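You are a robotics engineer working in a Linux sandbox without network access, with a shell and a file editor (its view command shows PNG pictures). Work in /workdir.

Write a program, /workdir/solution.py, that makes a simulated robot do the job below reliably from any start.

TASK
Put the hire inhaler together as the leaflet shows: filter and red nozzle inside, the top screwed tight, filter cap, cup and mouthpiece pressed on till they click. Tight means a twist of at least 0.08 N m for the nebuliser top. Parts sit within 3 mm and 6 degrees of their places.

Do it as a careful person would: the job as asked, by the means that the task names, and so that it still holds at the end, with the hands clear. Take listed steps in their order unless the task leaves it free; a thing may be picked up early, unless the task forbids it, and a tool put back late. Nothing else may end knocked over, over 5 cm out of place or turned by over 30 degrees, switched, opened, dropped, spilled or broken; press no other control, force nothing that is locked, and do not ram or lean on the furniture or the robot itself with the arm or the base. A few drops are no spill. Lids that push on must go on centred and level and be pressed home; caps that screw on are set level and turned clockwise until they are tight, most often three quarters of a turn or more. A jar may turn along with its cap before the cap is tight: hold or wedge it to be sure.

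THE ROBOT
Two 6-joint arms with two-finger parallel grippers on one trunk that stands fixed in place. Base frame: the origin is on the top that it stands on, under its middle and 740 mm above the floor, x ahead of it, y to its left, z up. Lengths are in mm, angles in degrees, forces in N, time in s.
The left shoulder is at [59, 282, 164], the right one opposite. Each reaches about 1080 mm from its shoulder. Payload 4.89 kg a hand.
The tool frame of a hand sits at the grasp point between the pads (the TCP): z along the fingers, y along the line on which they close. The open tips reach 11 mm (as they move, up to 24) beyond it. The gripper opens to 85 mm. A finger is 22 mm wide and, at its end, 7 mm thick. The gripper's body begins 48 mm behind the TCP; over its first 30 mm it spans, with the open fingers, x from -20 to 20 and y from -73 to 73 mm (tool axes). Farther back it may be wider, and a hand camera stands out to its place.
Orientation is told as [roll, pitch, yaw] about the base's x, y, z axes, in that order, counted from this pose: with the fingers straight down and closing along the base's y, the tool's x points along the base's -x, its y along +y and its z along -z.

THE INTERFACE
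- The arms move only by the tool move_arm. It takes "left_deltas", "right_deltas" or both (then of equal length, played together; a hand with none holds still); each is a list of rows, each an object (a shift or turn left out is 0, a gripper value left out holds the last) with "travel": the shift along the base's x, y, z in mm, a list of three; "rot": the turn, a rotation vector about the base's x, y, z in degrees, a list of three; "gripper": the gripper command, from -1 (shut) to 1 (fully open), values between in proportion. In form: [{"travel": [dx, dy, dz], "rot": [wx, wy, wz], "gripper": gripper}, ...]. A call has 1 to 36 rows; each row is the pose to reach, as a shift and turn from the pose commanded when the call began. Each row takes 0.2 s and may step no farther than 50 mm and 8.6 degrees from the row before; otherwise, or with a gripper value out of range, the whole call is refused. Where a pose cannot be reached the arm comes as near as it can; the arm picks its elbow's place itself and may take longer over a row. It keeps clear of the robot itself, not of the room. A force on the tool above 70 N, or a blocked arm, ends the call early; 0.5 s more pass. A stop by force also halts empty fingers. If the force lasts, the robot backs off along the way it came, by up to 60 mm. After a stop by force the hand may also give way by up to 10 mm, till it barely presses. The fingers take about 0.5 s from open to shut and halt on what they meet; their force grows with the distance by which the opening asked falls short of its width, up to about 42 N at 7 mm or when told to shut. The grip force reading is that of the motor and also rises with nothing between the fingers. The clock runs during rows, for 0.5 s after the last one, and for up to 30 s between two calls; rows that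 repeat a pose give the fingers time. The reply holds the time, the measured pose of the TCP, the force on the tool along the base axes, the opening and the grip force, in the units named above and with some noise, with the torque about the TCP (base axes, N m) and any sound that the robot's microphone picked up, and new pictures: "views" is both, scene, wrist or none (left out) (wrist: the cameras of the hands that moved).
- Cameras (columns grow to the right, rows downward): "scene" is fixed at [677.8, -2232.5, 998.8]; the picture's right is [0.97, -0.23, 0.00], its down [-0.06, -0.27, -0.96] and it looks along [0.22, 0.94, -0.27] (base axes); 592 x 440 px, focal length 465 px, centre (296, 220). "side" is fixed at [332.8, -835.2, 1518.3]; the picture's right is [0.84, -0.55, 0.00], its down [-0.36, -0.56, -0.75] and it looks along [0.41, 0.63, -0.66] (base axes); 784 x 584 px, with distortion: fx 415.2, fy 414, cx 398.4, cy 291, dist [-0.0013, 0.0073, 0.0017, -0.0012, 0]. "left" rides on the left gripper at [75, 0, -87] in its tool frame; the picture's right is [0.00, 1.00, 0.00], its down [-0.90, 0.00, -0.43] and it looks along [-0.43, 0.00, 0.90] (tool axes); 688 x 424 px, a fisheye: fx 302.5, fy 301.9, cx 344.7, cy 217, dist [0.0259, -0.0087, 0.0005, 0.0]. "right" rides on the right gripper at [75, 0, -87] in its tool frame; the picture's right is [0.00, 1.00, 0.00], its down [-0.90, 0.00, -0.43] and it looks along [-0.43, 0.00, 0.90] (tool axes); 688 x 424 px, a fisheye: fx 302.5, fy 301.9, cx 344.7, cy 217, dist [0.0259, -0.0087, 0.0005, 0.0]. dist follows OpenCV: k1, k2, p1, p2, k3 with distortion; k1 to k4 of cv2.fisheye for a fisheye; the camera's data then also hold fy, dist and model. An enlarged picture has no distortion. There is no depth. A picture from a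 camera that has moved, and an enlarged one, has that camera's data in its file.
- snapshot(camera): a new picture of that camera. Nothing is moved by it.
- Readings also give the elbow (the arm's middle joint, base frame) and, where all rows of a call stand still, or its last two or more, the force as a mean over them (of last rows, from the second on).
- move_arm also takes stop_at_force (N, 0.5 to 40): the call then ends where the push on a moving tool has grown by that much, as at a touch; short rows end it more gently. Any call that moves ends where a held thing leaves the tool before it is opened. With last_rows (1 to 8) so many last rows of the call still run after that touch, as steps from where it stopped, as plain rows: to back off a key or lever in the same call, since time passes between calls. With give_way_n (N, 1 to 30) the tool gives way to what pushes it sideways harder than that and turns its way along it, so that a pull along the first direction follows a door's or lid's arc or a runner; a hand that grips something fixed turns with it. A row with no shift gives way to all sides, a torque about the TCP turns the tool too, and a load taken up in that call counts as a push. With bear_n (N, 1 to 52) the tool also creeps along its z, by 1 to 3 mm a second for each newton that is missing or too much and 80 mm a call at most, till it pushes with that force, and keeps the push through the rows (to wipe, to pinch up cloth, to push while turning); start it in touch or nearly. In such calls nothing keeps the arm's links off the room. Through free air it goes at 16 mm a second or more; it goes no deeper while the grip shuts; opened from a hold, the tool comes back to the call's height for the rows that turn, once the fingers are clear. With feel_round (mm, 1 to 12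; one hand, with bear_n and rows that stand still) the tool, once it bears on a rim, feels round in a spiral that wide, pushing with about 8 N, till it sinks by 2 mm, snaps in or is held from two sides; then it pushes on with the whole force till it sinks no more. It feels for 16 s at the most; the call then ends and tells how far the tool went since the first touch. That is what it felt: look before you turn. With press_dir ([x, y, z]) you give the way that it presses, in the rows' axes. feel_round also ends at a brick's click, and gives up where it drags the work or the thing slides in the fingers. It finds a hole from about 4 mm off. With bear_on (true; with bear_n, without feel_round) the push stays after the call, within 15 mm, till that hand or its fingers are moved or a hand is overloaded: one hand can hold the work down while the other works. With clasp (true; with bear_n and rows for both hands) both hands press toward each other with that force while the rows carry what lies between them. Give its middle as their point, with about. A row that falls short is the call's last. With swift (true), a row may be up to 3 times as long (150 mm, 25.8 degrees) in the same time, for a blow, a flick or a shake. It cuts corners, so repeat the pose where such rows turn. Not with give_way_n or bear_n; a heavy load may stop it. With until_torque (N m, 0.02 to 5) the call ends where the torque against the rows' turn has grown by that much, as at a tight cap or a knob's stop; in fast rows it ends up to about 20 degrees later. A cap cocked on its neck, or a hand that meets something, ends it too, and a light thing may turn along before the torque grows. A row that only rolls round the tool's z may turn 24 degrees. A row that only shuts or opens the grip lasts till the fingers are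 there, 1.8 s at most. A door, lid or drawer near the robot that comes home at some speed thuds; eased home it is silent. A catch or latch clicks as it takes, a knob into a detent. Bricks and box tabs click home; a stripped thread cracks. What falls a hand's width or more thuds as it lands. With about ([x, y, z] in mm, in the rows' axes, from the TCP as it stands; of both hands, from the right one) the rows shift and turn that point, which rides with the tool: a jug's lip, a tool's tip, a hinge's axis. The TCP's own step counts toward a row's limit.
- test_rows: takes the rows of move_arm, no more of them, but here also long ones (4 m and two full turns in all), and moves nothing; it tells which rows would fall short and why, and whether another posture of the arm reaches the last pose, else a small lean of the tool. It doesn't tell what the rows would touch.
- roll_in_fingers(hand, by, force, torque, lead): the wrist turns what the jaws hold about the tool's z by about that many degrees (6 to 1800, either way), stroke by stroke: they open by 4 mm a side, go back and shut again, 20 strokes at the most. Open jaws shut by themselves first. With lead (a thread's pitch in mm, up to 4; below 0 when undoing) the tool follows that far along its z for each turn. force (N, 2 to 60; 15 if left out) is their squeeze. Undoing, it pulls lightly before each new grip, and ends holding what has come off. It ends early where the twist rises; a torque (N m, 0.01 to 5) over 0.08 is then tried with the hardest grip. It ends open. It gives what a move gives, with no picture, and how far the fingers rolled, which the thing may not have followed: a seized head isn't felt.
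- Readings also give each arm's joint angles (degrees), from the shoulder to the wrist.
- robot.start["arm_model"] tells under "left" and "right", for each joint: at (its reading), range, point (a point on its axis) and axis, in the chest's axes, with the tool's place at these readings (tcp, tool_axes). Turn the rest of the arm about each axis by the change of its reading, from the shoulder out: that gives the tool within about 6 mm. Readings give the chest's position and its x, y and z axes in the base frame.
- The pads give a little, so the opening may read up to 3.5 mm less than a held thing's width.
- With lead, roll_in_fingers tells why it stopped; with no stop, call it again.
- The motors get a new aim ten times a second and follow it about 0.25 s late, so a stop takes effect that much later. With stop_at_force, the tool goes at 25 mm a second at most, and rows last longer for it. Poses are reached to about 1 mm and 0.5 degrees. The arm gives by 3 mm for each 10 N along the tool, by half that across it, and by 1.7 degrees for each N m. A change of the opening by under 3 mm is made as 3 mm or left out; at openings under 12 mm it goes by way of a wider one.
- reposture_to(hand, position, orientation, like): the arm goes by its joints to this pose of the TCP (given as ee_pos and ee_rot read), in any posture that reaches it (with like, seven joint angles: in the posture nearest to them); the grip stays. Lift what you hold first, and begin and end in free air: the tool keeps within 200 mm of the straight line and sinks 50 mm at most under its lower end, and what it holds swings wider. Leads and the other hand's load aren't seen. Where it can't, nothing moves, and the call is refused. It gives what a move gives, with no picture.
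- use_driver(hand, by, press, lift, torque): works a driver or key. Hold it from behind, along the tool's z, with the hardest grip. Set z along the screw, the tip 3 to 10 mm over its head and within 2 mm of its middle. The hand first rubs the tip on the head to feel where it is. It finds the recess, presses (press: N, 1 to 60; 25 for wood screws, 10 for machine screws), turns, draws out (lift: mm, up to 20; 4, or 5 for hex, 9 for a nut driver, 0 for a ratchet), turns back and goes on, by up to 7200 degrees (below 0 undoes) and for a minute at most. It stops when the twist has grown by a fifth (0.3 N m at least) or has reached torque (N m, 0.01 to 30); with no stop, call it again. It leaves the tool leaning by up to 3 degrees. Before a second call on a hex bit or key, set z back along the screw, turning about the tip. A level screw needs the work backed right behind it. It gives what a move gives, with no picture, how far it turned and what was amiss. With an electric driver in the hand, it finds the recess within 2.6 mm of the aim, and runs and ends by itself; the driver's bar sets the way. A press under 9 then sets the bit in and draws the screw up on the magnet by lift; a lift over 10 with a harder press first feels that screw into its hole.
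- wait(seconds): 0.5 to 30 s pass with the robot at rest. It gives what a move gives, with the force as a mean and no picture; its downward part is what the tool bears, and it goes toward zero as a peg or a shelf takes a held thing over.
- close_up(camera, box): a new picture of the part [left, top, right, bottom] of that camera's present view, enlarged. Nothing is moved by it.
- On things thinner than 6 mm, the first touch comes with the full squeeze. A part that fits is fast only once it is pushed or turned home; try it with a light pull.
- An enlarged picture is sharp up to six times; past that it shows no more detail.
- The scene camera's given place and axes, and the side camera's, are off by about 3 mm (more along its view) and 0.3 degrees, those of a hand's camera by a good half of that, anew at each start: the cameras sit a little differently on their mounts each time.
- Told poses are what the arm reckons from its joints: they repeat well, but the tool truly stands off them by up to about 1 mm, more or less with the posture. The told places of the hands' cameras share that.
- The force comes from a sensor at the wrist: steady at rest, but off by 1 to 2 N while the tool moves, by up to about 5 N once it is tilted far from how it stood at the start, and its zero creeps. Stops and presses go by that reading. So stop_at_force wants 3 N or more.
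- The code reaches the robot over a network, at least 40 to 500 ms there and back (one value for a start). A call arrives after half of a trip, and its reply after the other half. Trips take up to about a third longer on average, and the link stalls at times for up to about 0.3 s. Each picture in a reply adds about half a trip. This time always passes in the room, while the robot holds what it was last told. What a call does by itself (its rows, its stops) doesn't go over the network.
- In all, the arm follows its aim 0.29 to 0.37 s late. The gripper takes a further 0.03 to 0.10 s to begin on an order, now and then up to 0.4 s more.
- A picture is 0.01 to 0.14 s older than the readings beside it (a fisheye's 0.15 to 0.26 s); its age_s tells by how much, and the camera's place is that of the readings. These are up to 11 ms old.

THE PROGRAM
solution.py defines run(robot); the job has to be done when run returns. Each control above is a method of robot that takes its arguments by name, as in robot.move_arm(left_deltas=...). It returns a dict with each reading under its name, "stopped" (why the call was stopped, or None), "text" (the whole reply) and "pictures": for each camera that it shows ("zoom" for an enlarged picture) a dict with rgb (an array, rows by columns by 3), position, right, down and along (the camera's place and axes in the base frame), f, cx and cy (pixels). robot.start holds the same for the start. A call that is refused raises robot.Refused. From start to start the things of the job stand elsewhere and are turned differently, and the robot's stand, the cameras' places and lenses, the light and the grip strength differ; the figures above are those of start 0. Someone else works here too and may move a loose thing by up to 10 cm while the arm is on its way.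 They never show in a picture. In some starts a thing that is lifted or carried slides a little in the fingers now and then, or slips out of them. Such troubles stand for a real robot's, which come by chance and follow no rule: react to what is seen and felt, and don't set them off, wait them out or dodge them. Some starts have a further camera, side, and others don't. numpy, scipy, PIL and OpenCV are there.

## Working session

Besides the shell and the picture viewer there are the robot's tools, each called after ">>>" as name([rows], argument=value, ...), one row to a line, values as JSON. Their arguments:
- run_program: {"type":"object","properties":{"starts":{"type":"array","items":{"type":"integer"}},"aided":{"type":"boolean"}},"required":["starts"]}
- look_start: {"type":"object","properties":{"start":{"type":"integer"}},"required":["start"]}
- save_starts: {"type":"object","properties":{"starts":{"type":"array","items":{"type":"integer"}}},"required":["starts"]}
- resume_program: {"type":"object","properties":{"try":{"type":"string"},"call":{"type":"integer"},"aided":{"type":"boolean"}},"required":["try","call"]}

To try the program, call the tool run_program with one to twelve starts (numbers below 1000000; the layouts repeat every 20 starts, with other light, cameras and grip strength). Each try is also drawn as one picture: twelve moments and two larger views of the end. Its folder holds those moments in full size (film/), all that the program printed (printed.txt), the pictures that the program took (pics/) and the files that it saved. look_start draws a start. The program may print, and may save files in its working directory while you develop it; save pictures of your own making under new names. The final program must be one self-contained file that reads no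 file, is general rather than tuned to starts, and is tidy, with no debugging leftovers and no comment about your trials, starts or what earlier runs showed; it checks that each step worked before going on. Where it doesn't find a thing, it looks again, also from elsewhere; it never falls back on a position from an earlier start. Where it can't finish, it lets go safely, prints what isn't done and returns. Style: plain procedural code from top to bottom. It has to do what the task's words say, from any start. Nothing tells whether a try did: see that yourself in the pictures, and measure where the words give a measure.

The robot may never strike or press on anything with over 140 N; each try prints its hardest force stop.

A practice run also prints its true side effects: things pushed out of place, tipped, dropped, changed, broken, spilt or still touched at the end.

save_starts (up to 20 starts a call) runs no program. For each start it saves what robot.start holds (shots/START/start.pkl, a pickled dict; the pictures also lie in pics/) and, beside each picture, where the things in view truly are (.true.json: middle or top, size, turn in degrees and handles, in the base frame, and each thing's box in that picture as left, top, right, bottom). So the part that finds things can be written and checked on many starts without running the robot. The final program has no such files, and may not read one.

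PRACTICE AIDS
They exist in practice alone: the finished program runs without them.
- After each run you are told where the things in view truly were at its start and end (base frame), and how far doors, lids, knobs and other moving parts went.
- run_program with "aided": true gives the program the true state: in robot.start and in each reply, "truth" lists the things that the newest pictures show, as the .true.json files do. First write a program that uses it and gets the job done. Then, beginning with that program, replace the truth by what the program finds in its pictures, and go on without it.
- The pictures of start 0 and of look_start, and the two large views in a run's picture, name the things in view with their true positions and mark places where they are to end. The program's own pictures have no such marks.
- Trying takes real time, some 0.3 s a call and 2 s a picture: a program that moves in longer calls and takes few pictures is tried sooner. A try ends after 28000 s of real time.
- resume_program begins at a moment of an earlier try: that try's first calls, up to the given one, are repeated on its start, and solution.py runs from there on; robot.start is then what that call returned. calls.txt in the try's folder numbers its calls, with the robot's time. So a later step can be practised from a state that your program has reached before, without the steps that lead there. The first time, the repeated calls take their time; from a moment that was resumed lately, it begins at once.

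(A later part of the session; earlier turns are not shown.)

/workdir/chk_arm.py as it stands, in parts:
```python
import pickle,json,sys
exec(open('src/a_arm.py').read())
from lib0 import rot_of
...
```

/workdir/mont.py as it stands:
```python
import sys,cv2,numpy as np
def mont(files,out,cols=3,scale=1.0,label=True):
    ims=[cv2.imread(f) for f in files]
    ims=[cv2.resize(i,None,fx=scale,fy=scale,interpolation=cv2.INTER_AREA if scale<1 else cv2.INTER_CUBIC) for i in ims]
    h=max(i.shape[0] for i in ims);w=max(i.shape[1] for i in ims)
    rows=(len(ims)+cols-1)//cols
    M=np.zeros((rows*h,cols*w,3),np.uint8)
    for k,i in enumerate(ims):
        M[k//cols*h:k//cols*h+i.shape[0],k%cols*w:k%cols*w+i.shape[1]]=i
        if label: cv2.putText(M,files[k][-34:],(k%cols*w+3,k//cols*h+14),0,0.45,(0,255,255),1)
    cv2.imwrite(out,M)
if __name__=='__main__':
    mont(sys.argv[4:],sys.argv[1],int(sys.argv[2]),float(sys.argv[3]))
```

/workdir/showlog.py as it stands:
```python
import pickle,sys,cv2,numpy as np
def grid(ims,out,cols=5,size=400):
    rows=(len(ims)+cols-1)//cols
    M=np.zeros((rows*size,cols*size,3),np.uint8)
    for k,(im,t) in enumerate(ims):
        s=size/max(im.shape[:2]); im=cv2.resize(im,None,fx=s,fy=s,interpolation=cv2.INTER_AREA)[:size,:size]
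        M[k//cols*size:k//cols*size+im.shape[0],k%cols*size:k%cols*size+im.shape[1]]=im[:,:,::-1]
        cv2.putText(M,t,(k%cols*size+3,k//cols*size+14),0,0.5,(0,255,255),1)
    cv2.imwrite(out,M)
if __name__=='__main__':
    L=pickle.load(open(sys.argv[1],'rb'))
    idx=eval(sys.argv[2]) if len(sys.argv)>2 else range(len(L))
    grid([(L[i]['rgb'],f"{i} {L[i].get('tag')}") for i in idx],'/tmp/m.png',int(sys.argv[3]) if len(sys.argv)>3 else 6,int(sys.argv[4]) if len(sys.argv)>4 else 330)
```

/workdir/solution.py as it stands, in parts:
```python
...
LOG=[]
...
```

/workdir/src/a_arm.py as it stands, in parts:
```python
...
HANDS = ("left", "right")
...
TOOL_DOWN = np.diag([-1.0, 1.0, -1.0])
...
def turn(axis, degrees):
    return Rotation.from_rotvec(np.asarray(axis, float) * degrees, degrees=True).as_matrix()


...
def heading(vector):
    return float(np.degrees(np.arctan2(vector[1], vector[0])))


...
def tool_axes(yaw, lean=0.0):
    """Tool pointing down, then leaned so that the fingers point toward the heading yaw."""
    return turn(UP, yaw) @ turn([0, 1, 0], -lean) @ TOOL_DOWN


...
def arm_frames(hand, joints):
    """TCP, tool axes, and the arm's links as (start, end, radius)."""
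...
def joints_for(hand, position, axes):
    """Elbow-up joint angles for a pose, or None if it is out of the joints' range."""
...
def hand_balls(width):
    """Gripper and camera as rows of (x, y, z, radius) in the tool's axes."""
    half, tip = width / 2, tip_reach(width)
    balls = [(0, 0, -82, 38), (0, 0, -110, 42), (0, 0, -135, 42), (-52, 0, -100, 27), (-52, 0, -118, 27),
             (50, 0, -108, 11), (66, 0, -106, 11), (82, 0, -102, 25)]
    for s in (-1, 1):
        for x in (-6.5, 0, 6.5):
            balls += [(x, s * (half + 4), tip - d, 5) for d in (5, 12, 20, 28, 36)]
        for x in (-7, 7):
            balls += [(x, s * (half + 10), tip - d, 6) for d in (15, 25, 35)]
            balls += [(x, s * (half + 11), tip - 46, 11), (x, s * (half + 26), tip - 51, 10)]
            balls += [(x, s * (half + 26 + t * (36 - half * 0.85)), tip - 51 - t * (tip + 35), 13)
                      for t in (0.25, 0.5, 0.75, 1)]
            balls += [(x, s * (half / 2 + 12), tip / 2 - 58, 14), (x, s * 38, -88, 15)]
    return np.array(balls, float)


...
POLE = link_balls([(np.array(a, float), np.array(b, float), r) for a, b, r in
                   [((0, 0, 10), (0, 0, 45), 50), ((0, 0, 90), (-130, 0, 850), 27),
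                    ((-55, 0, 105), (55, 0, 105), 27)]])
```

View /workdir/start0/pics/000_side.png

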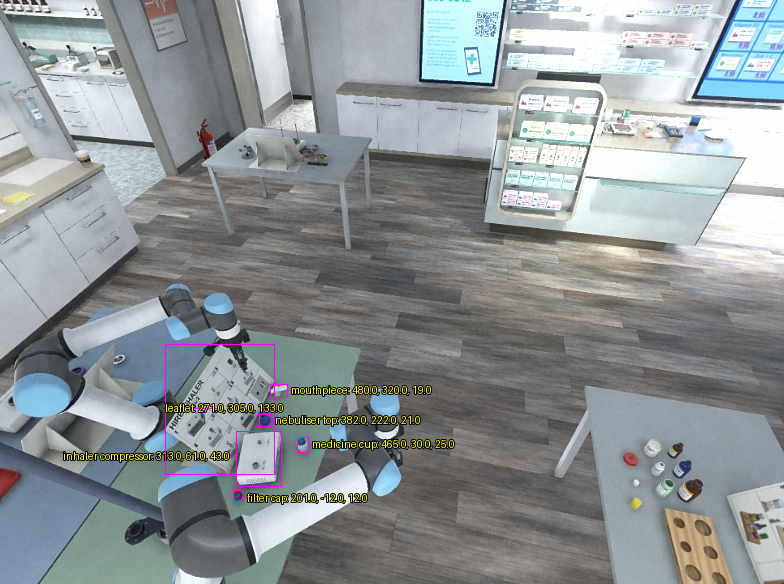

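```bash
cd /workdir; python3 showlog.py runs/006_start0/log.pkl 'range(0,24)' 6 300; python3 -c "
import pickle
L=pickle.load(open('runs/005_start0/log.pkl','rb')); print(len(L),[l.get('tag') for l in L]); print({k:(v if k!='rgb' else v.shape) for k,v in L[0].items()})
L=pickle.load(open('runs/006_start0/log.pkl','rb')); print(len(L),[l.get('tag') for l in L])
s=pickle.load(open('shots/0/start.pkl','rb')); print({k:(v if k!='rgb' else v.shape) for k,v in s['pictures']['left'].items()}); print(s['text'])
"; cat geo2.py | head -80
```

```text
31 ['fport', 'lport', 'fport', 'lport', 'fport', 'lport', 'fport', 'lport', 'fport', 'lport', 'comp', 'air filter', 'air filter', 'air filter', 'air filter', 'nozzle insert', 'nozzle insert', 'nozzle insert', 'filter cap', 'filter cap', 'filter cap', 'medicine cup', 'medicine cup', 'medicine cup', 'nebuliser top', 'nebuliser top', 'nebuliser top', 'mouthpiece', 'mouthpiece', 'mouthpiece', 'mouthpiece']
{'position': array([227.5,  58.4, 228.6]), 'right': array([0.5018, 0.8649, 0.0025]), 'down': array([ 0.7811, -0.4545,  0.4283]), 'along': array([ 0.3716, -0.213 , -0.9036]), 'f': 1589.2, 'cx': 350.6, 'cy': 302.3, 'age_s': 0.235, 'rgb': (688, 688, 3), 'tag': 'fport', 'tcp': (array([292.6,  21.1, 140.3]), array([[-0.86514615,  0.50151524, -0.00214464],
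       [ 0.50150768,  0.86514705,  0.00326057],
       [ 0.00349065,  0.00174532, -0.99999238]])), 'box': [280, 161, 407, 288], 'hand': 'right', 'P': array([292.57042751,  20.90470641,  80.        ]), 'width': 85.2}
24 ['filter open', 'filter lifted', 'filter over', 'filter pressed', 'filter done', 'cap open', 'cap lifted', 'cap over', 'cap pressed', 'cap done', 'cup open', 'cup lifted', 'cup over', 'cup pressed', 'cup done', 'nozzle open', 'nozzle lifted', 'nozzle over', 'nozzle pressed', 'nozzle done', 'top open', 'top lifted', 'top over', 'top pressed']
{'position': array([305.5, 283. , 419.8]), 'right': array([ 0.0022,  1.    , -0.0015]), 'down': array([ 0.9027, -0.0013,  0.4301]), 'along': array([ 0.4301, -0.0023, -0.9027]), 'f': 302.5, 'cx': 344.7, 'cy': 217.0, 'fy': 301.9, 'dist': array([ 0.0259, -0.0087,  0.0005,  0.    ]), 'model': 'fisheye', 'age_s': 0.212, 'rgb': (424, 688, 3)}
time_s: 0.0
left_ee_pos: [380.6, 282.6, 331.5]
left_ee_rot: [0.0, 0.1, -0.1]
left_wrist_force: [0.0, 0.0, 0.0]
left_moment: [0.0, 0.0, 0.0]
left_width: 85.2
left_finger_force: 0.0
left_joint angles: [0.6, -23.4, 0.0, 110.5, 87.0, 90.0, 0.5]
left_elbow: [-109.0, 415.1, 554.0]
right_ee_pos: [653.1, -281.8, 272.5]
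right_ee_rot: [0.0, -0.1, 0.0]
right_wrist_force: [0.0, 0.0, 0.0]
right_moment: [0.0, 0.0, 0.0]
right_width: 85.2
right_finger_force: 0.1
right_joint angles: [0.4, 14.5, 0.0, 84.4, 99.0, 90.0, 0.4]
right_elbow: [167.1, -412.0, 574.9]
chest position: [-0.0, 0.0, 164.0]
chest axes: [[1.0, 0.0, 0.0], [0.0, 1.0, 0.0], [0.0, 0.0, 1.0]]
from fit0 import *
from showlog import grid
L=pickle.load(open('runs/005_start0/log.pkl','rb'))
def mouth(p):
    return lathe([(p[0],0),(p[0],p[1]),(p[2],p[3])])+[np.vstack([oval(-10,p[4],p[5],p[6],-.2),oval(p[7],p[8],p[9],p[10],p[14])]),np.vstack([oval(10,p[11],p[12],p[12]),oval(p[13],p[11],p[12],p[12])])],[]
SH={'fport':(lambda p:(lathe([(p[0],p[1]),(p[0],p[2]),(p[3],p[4])]),[ring(p[5],p[6])]),[10.2,72.3,81.5,9,83.3,7.6,83.3],(290.5,18.7)),
'lport':(lambda p:(lathe([(p[0],p[1]),(p[0],p[2]),(p[3],p[4])]),[ring(p[5],p[4])]),[5.8,72.6,84,4,86,2],(330.6,96.7)),
'air filter':(lambda p:(lathe([(p[0],0.5),(p[0],p[1]),(p[2],p[3])]),[]),[7,19.4,6.4,20],(263,-152)),
'nozzle insert':(lambda p:(lathe([(p[0],0),(p[0],p[1]),(p[2],p[3]),(p[2],p[4]),(p[5],p[6])]),[]),[12,1.5,6.3,6,43,4.8,46],(113,-125)),
'filter cap':(lambda p:(lathe([(p[0],0),(p[0],p[1]),(p[2],p[3])]),[]),[13.7,23,13,24],(201,-12)),
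'medicine cup':(lambda p:(lathe([(p[0],0),(p[0],p[1]),(p[2],p[3]),(p[2],p[4]),(p[5],p[6])]),[ring(p[7],p[6])]),[16,13,18.5,18,45,17.5,50,15.7],(465,30)),
'nebuliser top':(lambda p:(lathe([(p[0],0),(p[0],p[1]),(p[2],p[3]),(p[4],p[3]+.5),(p[4],p[5]),(p[6],p[7])]),[ring(p[8],p[7])]),[21.7,14,12,27,10.5,40.5,9.5,42,8.2],(382,222)),
'mouthpiece':(mouth,[13.9,35.5,12.5,37,25,9.5,6,-43,32,13,4.5,26,8.5,26,-.2],(471,322.2))}
names=list(SH); x=[0]*6; sl={}
for n in names:
    sl[n]=len(x); x+=list(SH[n][2])+[np.radians(76)]+list(SH[n][1])
x=np.array(x,float); x[:6]=[-0.79,0.58,3.51,-0.37,0.46,-0.06]; 
pin={'lport':{1:74,4:86},'fport':{1:74},'air filter':{3:20},'filter cap':{3:24},'medicine cup':{6:50},'nebuliser top':{7:42},'nozzle insert':{6:46},'mouthpiece':{3:37}}
W=np.ones(len(x))
for n,d in pin.items():
    for k,v in d.items(): x[sl[n]+3+k]=v; W[sl[n]+3+k]=300
for k in (2,4,6): x[sl['fport']+3+k]+=1
x0=x.copy()
def cam(p,x):
    c=dict(p); B=np.stack([p['right'],p['down'],p['along']],1)
    c['position']=p['position']+B@x[:3]; B=B@Rot.from_rotvec(x[3:6]/100).as_matrix()
    c['right'],c['down'],c['along']=B.T; return c
def shape(n,x):
    i=sl[n]; pc,rm=SH[n][0](x[i+3:]); R=Rot.from_euler('z',x[i+2]).as_matrix(); t=np.array([x[i],x[i+1],0])
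    return [p@R.T+t for p in pc],[p@R.T+t for p in rm]
V=[p for p in L if p['tag'] in SH]
for p in V: p['img']=cv2.GaussianBlur(np.sqrt(p['rgb'].astype(np.float32)),(0,0),1.2)
for rng in (14,10,8,6,4,3,3,3):
    M=[]
    for p in V:
        c=cam(p,x); pc,rm=shape(p['tag'],x); a,b,t,n=outline(c,pc,rm); P=np.vstack(pc+rm); q=proj(c,P[a]*(1-t)+P[b]*t)
        d,g=match(p['img'],q,n,rng); M.append((a,b,t,n,q+d[:,None]*n))
    def res(x):
        sh={n:np.vstack(sum(shape(n,x),[])) for n in names}
        o=[((proj(cam(p,x),sh[p['tag']][a]*(1-t)+sh[p['tag']][b]*t)-q)*n).sum(1) for p,(a,b,t,n,q) in zip(V,M)]
        return np.concatenate(o+[(x-x0)*W])
    r=least_squares(res,x,loss=lambda z: np.where(np.arange(len(z))>=len(z)-len(x),np.array([z,1+0*z,0*z]),np.array([2*((1+z)**.5-1),(1+z)**-.5,-.5*(1+z)**-1.5])),f_scale=rng/4,max_nfev=6); x=r.x
    print(rng,np.median(np.abs(r.fun)))
np.set_printoptions(precision=2,suppress=True,linewidth=200)
print('cam',x[:6])
for n in names: print(n,x[sl[n]:sl[n]+2],np.degrees(x[sl[n]+2]).round(1),x[sl[n]+3:sl[n]+3+len(SH[n][1])])
ims=[]
for p in V:
    c=cam(p,x); pc,rm=shape(p['tag'],x); a,b,t,n=outline(c,pc,rm); P=np.vstack(pc+rm); q=proj(c,P[a]*(1-t)+P[b]*t)
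    im=p['rgb'].copy()
    for u in q: cv2.circle(im,tuple(((u-.5)*8).astype(int)),10,(255,255,0),-1,cv2.LINE_AA,3)
    ims.append((im,p['tag']))
grid([ims[i] for i in (0,1,10,13,14,16,17,19)],'/tmp/m.png',4,480)
```

View /tmp/m.png

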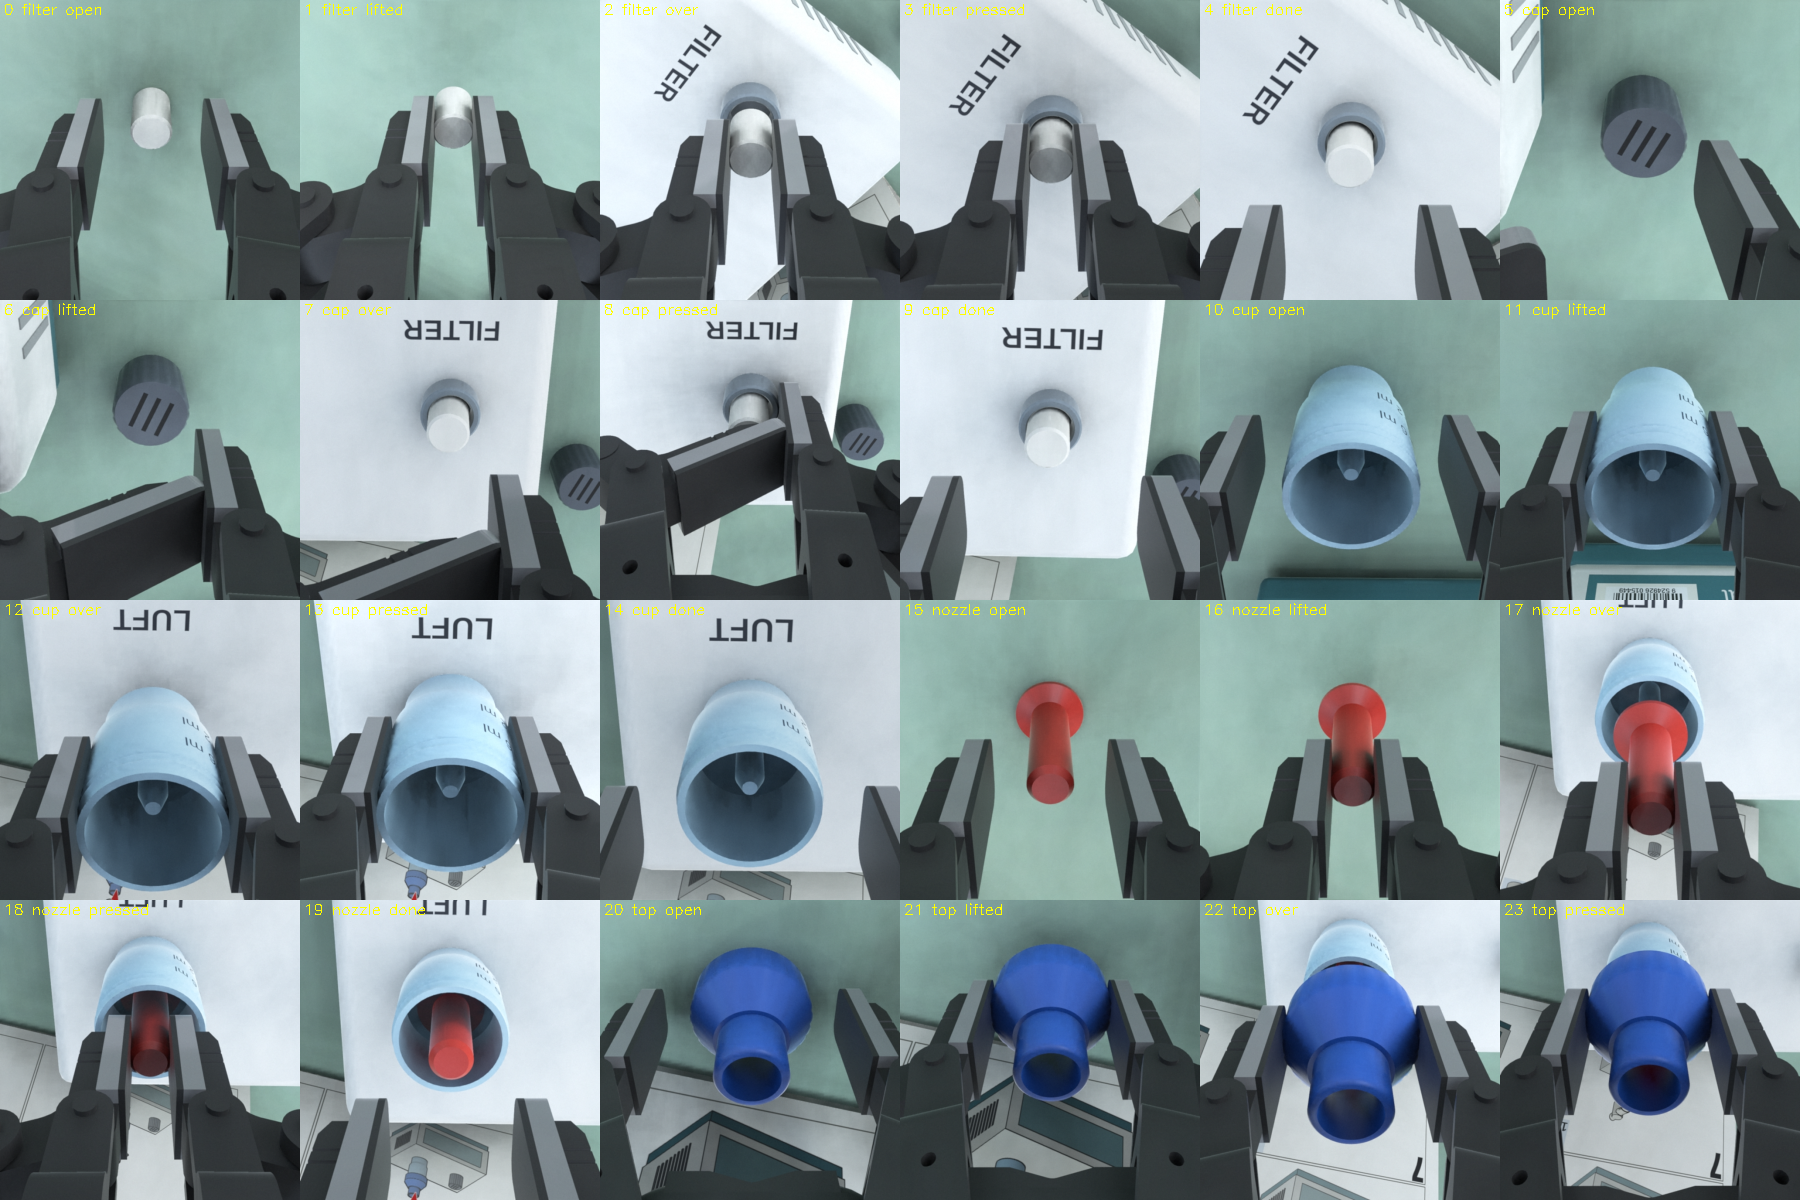

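```bash
cd /workdir; python3 mont.py /tmp/a.png 3 0.9 shots/{0,5,11,12}/pics/*left.png shots/{0,5,11,12}/pics/*right.png runs/005_start0/pics/*right.png 2>&1 | tail -1; ls shots/0/pics runs/004_start11/pics runs/005_start0/pics | head -60; cat runs/004_start11/printed.txt | head -30
```

```text
runs/004_start11/pics:
000_left.json
000_left.png
000_right.json
000_right.png
000_scene.json
000_scene.png
000_side.json
000_side.png

runs/005_start0/pics:
000_left.json
000_left.png
000_right.json
000_right.png
000_scene.json
000_scene.png
000_side.json
000_side.png
005_zoom.json
005_zoom.png
007_zoom.json
007_zoom.png
010_zoom.json
010_zoom.png
012_zoom.json
012_zoom.png
015_zoom.json
015_zoom.png
017_zoom.json
017_zoom.png
020_zoom.json
020_zoom.png
022_zoom.json
022_zoom.png
025_zoom.json
025_zoom.png
027_zoom.json
027_zoom.png
030_zoom.json
030_zoom.png
033_zoom.json
033_zoom.png
036_zoom.json
036_zoom.png
038_zoom.json
038_zoom.png
043_zoom.json
043_zoom.png
047_zoom.json
047_zoom.png
049_zoom.json
049_zoom.png
053_zoom.json
053_zoom.png
057_zoom.json
057_zoom.png
059_zoom.json
059_zoom.png
063_zoom.jsoncat: runs/004_start11/printed.txt: No such file or directory
```

View /tmp/a.png

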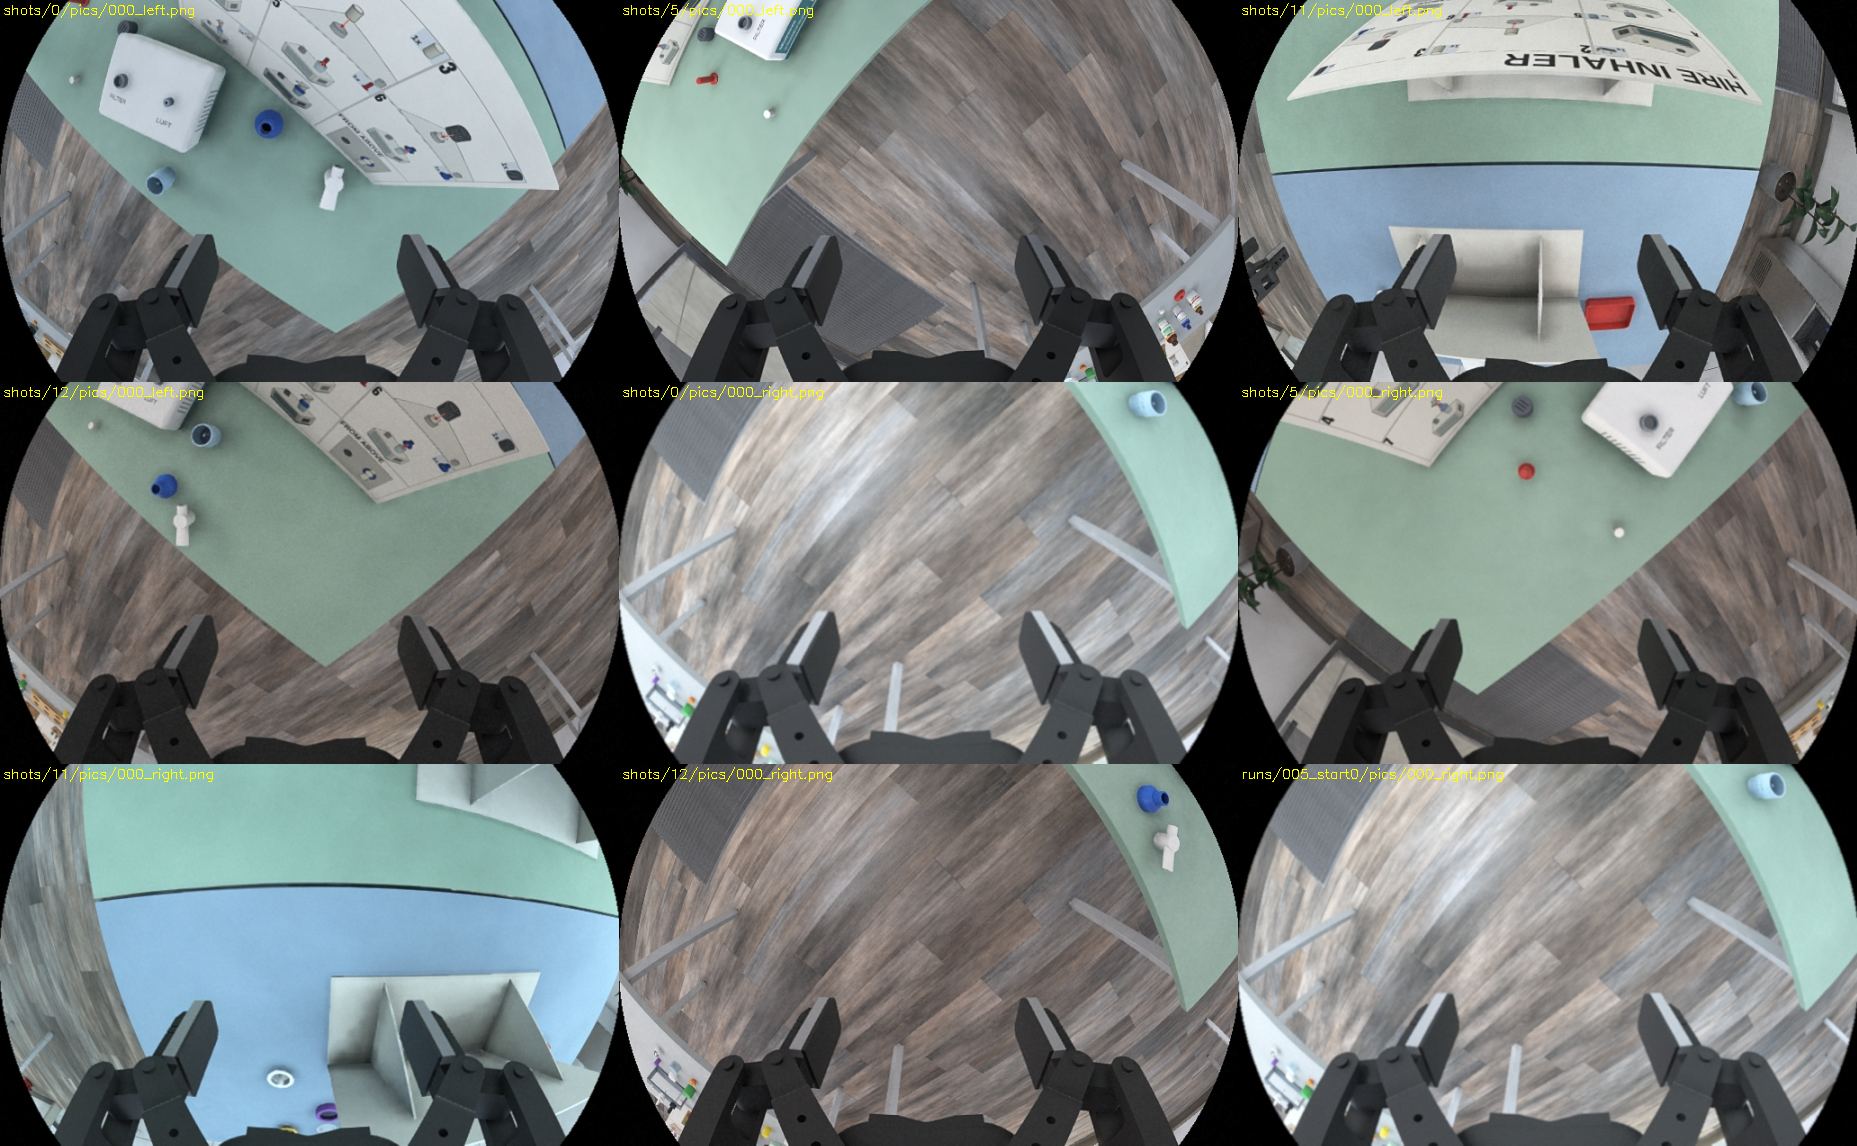

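```bash
cd /workdir; python3 - <<'E'
import re
s=open('src/a_arm.py').read()
s=s.replace("""(-52, 0, -100, 27), (-52, 0, -118, 27),
             (50, 0, -108, 11), (66, 0, -106, 11), (82, 0, -102, 25)]""","""(-48, 0, -100, 24), (-48, 0, -115, 24),
             (50, 0, -108, 11), (66, 0, -106, 11), (78, 0, -93, 24)]""")
s=s.replace("(-130, 0, 850), 27)","(-155, 0, 850), 27)")
open('src/a_arm.py','w').write(s)
E
cat > /tmp/dev_survey.py <<'E'
import pickle
READINGS={}
def note(r):
    READINGS.update({k:v for k,v in r.items() if k!='pictures'}); return r
def tool_pose(hand):
    axes = Rotation.from_euler("xyz", READINGS[hand + "_ee_rot"], degrees=True).as_matrix()
    return np.array(READINGS[hand + "_ee_pos"], float), axes @ TOOL_DOWN
def joints_of(hand): return np.delete(READINGS[hand+'_joint angles'],2)
def move(robot, hand, poses, **options):
    origin, facing = position, axes = tool_pose(hand)
    steps = []
    for goal, goal_axes in poses:
        swing = Rotation.from_matrix(goal_axes @ axes.T).as_rotvec(degrees=True)
        count = int(max(np.linalg.norm(goal - position) / 45, np.linalg.norm(swing) / 8)) + 1
        steps += [(position + (goal - position) * t, turn(swing, t) @ axes) for t in np.arange(1, count + 1) / count]
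        position, axes = goal, goal_axes
    steps.append(steps[-1])
    for first in range(0, len(steps), 20):
        batch = steps[first:first + 20]
        rows = [{"travel": (p - origin).tolist(), "rot": Rotation.from_matrix(a @ facing.T).as_rotvec(degrees=True).tolist()} for p, a in batch]
        r=note(robot.move_arm(**{hand + "_deltas": rows}, **options))
        if r['stopped']: print('STOP',r['stopped']); return r['stopped']
        origin, facing = batch[-1]
def swing(hand,a,b):
    n=int(np.abs(b-a).max()/5)+1
    return [arm_frames(hand,a+(b-a)*t)[:2] for t in np.arange(1,n+1)/n]
def run(robot):
    note(robot.start); LOG=[]
    for hand in HANDS:
        q0=joints_of(hand); q1=q0.copy(); q1[2]=40-q0[1]; q1[3]=40
        q2=np.array([q0[0],-25,65,40,90,q0[5]])
        move(robot,hand,swing(hand,q0,q1)+swing(hand,q1,q2))
        print(hand,q0,joints_of(hand),tool_pose(hand)[0])
    for hand in HANDS:
        p=tool_pose(hand)[0]
        axes=tool_axes(heading(np.array([280,0,0])-p),10)
        q=joints_for(hand,p,axes); q[:3]=joints_of(hand)[:3]; q[3]=40
        move(robot,hand,swing(hand,joints_of(hand),q))
        print(hand,joints_of(hand),tool_pose(hand)[0])
    for hand in HANDS:
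        r=robot.snapshot(camera=hand); z=r['pictures'][hand]; z.update(tag='survey',hand=hand,truth=r.get('truth'),readings=dict(READINGS)); LOG.append(z)
        print(list(r))
    pickle.dump(LOG,open('log.pkl','wb'))
E
cat src/a_arm.py /tmp/dev_survey.py > solution.py
```

```text
(no output)
```

>>> run_program(starts=[0,2,5,11], aided=true)

```text
start 0: the program ran to its end; ended at 22 s after 9 calls; force stops 0; side effects: none; picture: runs/011_start0/film.png
truly, at the start (base frame, mm): inhaler compressor middle [313.0, 61.0, 43.0], turned 63.0 degrees; air filter middle [263.0, -152.0, 10.0], turned 19.0 degrees; nozzle insert middle [113.0, -125.0, 23.0], turned 41.0 degrees; filter cap middle [201.0, -12.0, 12.0], turned 38.0 degrees; medicine cup middle [465.0, 30.0, 25.0], turned 15.0 degrees; nebuliser top middle [382.0, 222.0, 21.0], turned 64.0 degrees; mouthpiece middle [480.0, 320.0, 19.0], turned 76.0 degrees; leaflet middle [271.0, 305.0, 133.0], turned 47.0 degrees
truly, at the end (base frame, mm): inhaler compressor middle [313.0, 61.0, 43.0], turned 63.0 degrees; nozzle insert middle [113.0, -125.0, 23.0], turned 41.0 degrees; filter cap middle [201.0, -12.0, 12.0], turned 38.0 degrees; medicine cup middle [465.0, 30.0, 25.0], turned 15.0 degrees; nebuliser top middle [382.0, 222.0, 21.0], turned 64.0 degrees; mouthpiece middle [480.0, 320.0, 19.0], turned 76.0 degrees
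left [  0.6 -23.4 110.5  87.   90.    0.5] [  0.6 -25.   65.1  40.   90.    0.5] [231.1 284.  606.6]
right [ 0.4 14.5 84.4 99.  90.   0.4] [  0.5 -25.   65.1  40.2  90.    0.5] [ 232.  -284.4  607.2]
left [  0.2 -25.1  65.1  39.8  79.8 -96. ] [230.7 242.7 610.1]
right [  0.4 -25.1  65.2  40.1  80.1 -95.9] [ 230.9 -242.7  610.2]
['stopped', 'text', 'taken', 'truth', 'pictures']
['stopped', 'text', 'taken', 'truth', 'pictures']

start 2: the program ran to its end; ended at 20 s after 8 calls; force stops 0; side effects: none; picture: runs/011_start2/film.png
truly, at the start (base frame, mm): inhaler compressor middle [312.0, 50.0, 43.0], turned 65.0 degrees; air filter middle [327.0, -158.0, 10.0], turned 55.0 degrees; nozzle insert middle [346.0, -114.0, 23.0], turned 53.0 degrees; filter cap middle [148.0, -47.0, 12.0], turned 32.0 degrees; medicine cup middle [507.0, 20.0, 25.0], turned 43.0 degrees; nebuliser top middle [389.0, 271.0, 21.0], turned 80.0 degrees; mouthpiece middle [474.0, 170.0, 19.0], turned 101.0 degrees; leaflet middle [157.0, 247.0, 133.0], turned 50.0 degrees
truly, at the end (base frame, mm): inhaler compressor middle [312.0, 50.0, 43.0], turned 65.0 degrees; nozzle insert middle [346.0, -114.0, 23.0], turned 53.0 degrees; filter cap middle [148.0, -47.0, 12.0], turned 32.0 degrees; medicine cup middle [507.0, 20.0, 25.0], turned 43.0 degrees; nebuliser top middle [389.0, 271.0, 21.0], turned 80.0 degrees; mouthpiece middle [474.0, 170.0, 19.0], turned 101.0 degrees
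left [ 20.8 -17.6 111.7  94.1  90.   20.8] [ 20.8 -24.9  65.   40.   90.   20.8] [173.9 233.3 607.4]
right [ 0.4 14.2 80.9 95.1 90.   0.4] [  0.4 -25.   65.1  40.1  90.    0.4] [ 232.  -284.8  606.9]
left [ 20.4 -25.1  65.3  40.   81.4 -57.9] [161.4 200.5 609. ]
right [  0.5 -25.   65.1  40.   80.2 -95.5] [ 231.4 -243.5  610.1]
['stopped', 'text', 'taken', 'truth', 'pictures']
['stopped', 'text', 'taken', 'truth', 'pictures']

start 5: the program ran to its end; ended at 20 s after 6 calls; force stops 0; side effects: none; picture: runs/011_start5/film.png
truly, at the start (base frame, mm): inhaler compressor middle [289.0, -9.0, 43.0], turned 146.0 degrees; air filter middle [480.0, -46.0, 10.0], turned 164.0 degrees; nozzle insert middle [396.0, -180.0, 23.0], turned 166.0 degrees; filter cap middle [306.0, -183.0, 12.0], turned 141.0 degrees; medicine cup middle [241.0, 153.0, 25.0], turned 146.0 degrees; nebuliser top middle [125.0, 49.0, 21.0], turned 111.0 degrees; mouthpiece middle [92.0, 205.0, 19.0], turned 147.0 degrees; leaflet middle [163.0, -243.0, 133.0], turned 135.0 degrees
truly, at the end (base frame, mm): inhaler compressor middle [289.0, -9.0, 43.0], turned 146.0 degrees; air filter middle [480.0, -46.0, 10.0], turned 164.0 degrees; nozzle insert middle [396.0, -180.0, 23.0], turned 166.0 degrees; filter cap middle [306.0, -183.0, 12.0], turned 141.0 degrees; medicine cup middle [241.0, 153.0, 25.0], turned 146.0 degrees; nebuliser top middle [125.0, 49.0, 21.0], turned 111.0 degrees; mouthpiece middle [92.0, 205.0, 19.0], turned 147.0 degrees
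left [ 6.9 -2.8 92.2 89.4 90.   6.9] [  6.9 -25.1  65.2  40.2  90.    6.9] [215.4 266.  606.8]
right [ 18.4  -4.4 100.8  96.3  90.   18.4] [ 18.4 -25.   65.1  40.1  90.   18.4] [ 181.6 -238.4  607.1]
left [  6.8 -25.1  65.2  40.   80.  -85.2] [210.1 224.9 610.2]
right [ 18.5 -25.1  65.3  40.3  81.2 -62.6] [ 170.  -202.6  609.5]
['stopped', 'text', 'taken', 'truth', 'pictures']
['stopped', 'text', 'taken', 'truth', 'pictures']

start 11: the program ran to its end; ended at 20 s after 7 calls; force stops 0; side effects: none; picture: runs/011_start11/film.png
truly, at the start (base frame, mm): inhaler compressor middle [138.0, 35.0, 43.0], turned -93.0 degrees; air filter middle [-8.0, 119.0, 10.0], turned -130.0 degrees; nozzle insert middle [110.0, 181.0, 23.0], turned -79.0 degrees; filter cap middle [253.0, 87.0, 12.0], turned -71.0 degrees; medicine cup middle [9.0, -109.0, 25.0], turned -80.0 degrees; nebuliser top middle [222.0, -123.0, 21.0], turned -81.0 degrees; mouthpiece middle [124.0, -151.0, 19.0], turned -63.0 degrees; leaflet middle [407.0, 129.0, 133.0], turned -92.0 degrees; leaflet middle [851.0, 20.0, 133.0], turned 90.0 degrees; new diaphragm middle [980.0, -280.0, 15.0], turned 90.0 degrees
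truly, at the end (base frame, mm): inhaler compressor middle [138.0, 35.0, 43.0], turned -93.0 degrees; air filter middle [-8.0, 119.0, 10.0], turned -130.0 degrees; nozzle insert middle [110.0, 181.0, 23.0], turned -79.0 degrees; filter cap middle [253.0, 87.0, 12.0], turned -71.0 degrees; medicine cup middle [9.0, -109.0, 25.0], turned -80.0 degrees; nebuliser top middle [222.0, -123.0, 21.0], turned -81.0 degrees; mouthpiece middle [124.0, -151.0, 19.0], turned -63.0 degrees
left [14.3  4.9 82.  86.9 90.  14.3] [ 14.2 -25.1  65.2  40.2  90.   14.2] [194.4 247.6 606.6]
right [ 6.2 13.5 85.1 98.6 90.   6.3] [  6.1 -25.   65.2  40.1  90.    6.2] [ 217.2 -268.5  606.9]
left [ 14.4 -25.1  65.2  40.   80.7 -70.9] [183.4 209.5 609.8]
right [  6.  -25.1  65.3  40.2  80.1 -86.5] [ 213.2 -227.1  610. ]
['stopped', 'text', 'taken', 'truth', 'pictures']
['stopped', 'text', 'taken', 'truth', 'pictures']
```

```bash
cd /workdir; python3 - <<'E'
import pickle,glob
from showlog import grid
import cv2,numpy as np
ims=[]
for s in (0,2,5,11):
    L=pickle.load(open(f'runs/011_start{s}/log.pkl','rb'))
    ims.append(np.hstack([l['rgb'] for l in L]))
    print([t['name'] for l in L for t in l['truth']])
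M=np.vstack(ims)[:,:,::-1]
cv2.imwrite('/tmp/a.png',M)
print(L[0]['truth'][0])
E
cat runs/011_start0/calls.txt | cut -c1-200
```

```text
['inhaler compressor', 'nozzle insert', 'filter cap', 'medicine cup', 'nebuliser top', 'mouthpiece', 'inhaler compressor', 'nozzle insert', 'filter cap', 'medicine cup', 'nebuliser top', 'mouthpiece']
['inhaler compressor', 'air filter', 'nozzle insert', 'filter cap', 'medicine cup', 'nebuliser top', 'mouthpiece', 'inhaler compressor', 'nozzle insert', 'filter cap', 'medicine cup', 'nebuliser top', 'mouthpiece']
['inhaler compressor', 'air filter', 'nozzle insert', 'filter cap', 'medicine cup', 'nebuliser top', 'mouthpiece', 'inhaler compressor', 'air filter', 'nozzle insert', 'filter cap', 'medicine cup', 'nebuliser top', 'mouthpiece']
['inhaler compressor', 'air filter', 'nozzle insert', 'filter cap', 'medicine cup', 'nebuliser top', 'mouthpiece', 'inhaler compressor', 'air filter', 'nozzle insert', 'filter cap', 'medicine cup', 'nebuliser top', 'mouthpiece']
{'name': 'inhaler compressor', 'centre': [138.0, 35.0, 43.0], 'size': [170.0, 130.0, 86.0], 'yaw': -93.0, 'tilt': 0, 'foot_top_z': [0.0, 86.0]}
1 3.3 s move_arm
2 8.2 s move_arm
3 9.3 s move_arm
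4 14.3 s move_arm
5 15.4 s move_arm
6 20.3 s move_arm
7 21.4 s move_arm
8 21.7 s snapshot
9 22.1 s snapshot
```

View /tmp/a.png

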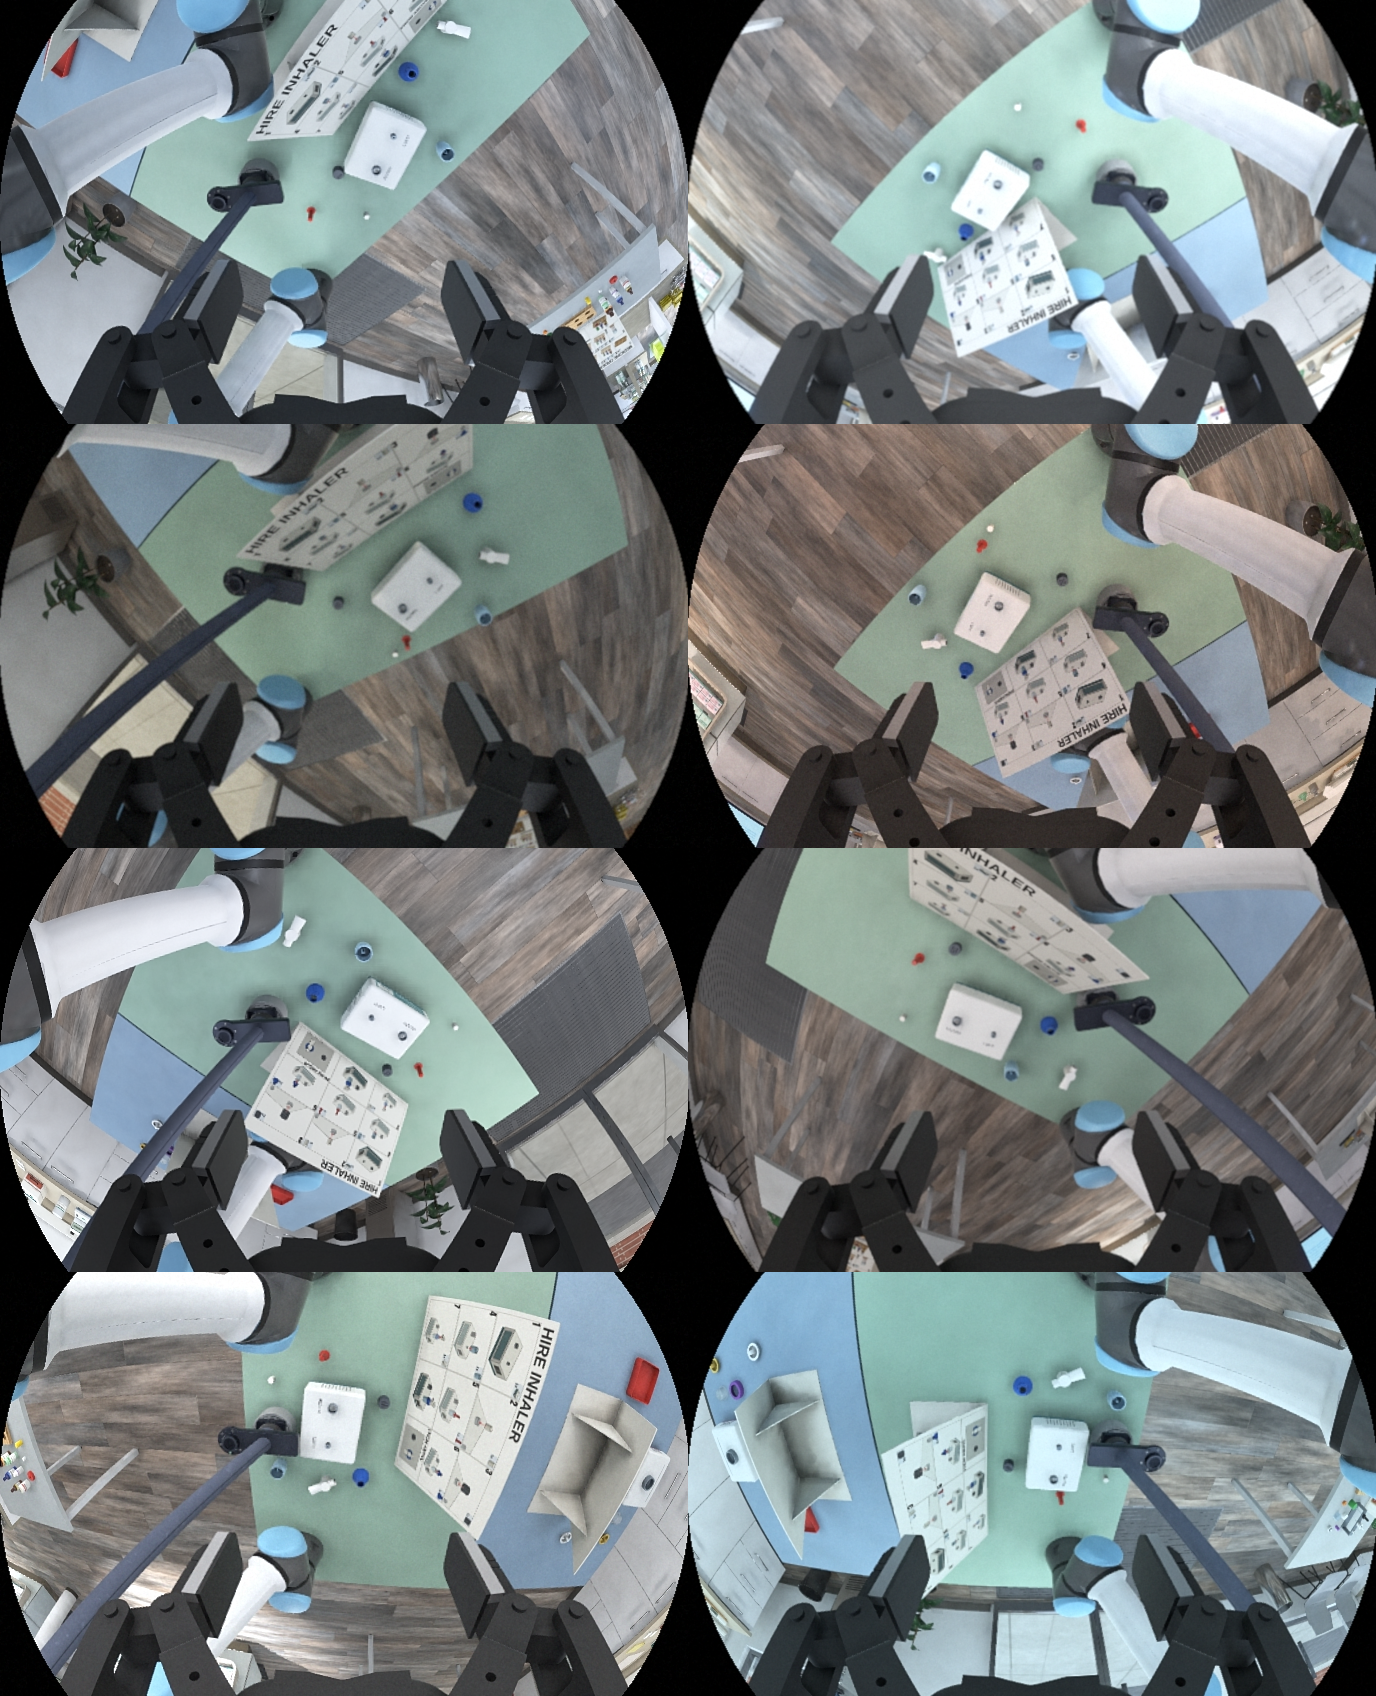

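```bash
cd /workdir; sed -i "s/-p),10)/-p),5)/; s/^        print(.*$/        pass/" /tmp/dev_survey.py; cat src/a_arm.py /tmp/dev_survey.py > solution.py; tail -22 solution.py
```

```text
        if r['stopped']: print('STOP',r['stopped']); return r['stopped']
        origin, facing = batch[-1]
def swing(hand,a,b):
    n=int(np.abs(b-a).max()/5)+1
    return [arm_frames(hand,a+(b-a)*t)[:2] for t in np.arange(1,n+1)/n]
def run(robot):
    note(robot.start); LOG=[]
    for hand in HANDS:
        q0=joints_of(hand); q1=q0.copy(); q1[2]=40-q0[1]; q1[3]=40
        q2=np.array([q0[0],-25,65,40,90,q0[5]])
        move(robot,hand,swing(hand,q0,q1)+swing(hand,q1,q2))
        pass
    for hand in HANDS:
        p=tool_pose(hand)[0]
        axes=tool_axes(heading(np.array([280,0,0])-p),5)
        q=joints_for(hand,p,axes); q[:3]=joints_of(hand)[:3]; q[3]=40
        move(robot,hand,swing(hand,joints_of(hand),q))
        pass
    for hand in HANDS:
        r=robot.snapshot(camera=hand); z=r['pictures'][hand]; z.update(tag='survey',hand=hand,truth=r.get('truth'),readings=dict(READINGS)); LOG.append(z)
        pass
    pickle.dump(LOG,open('log.pkl','wb'))
```

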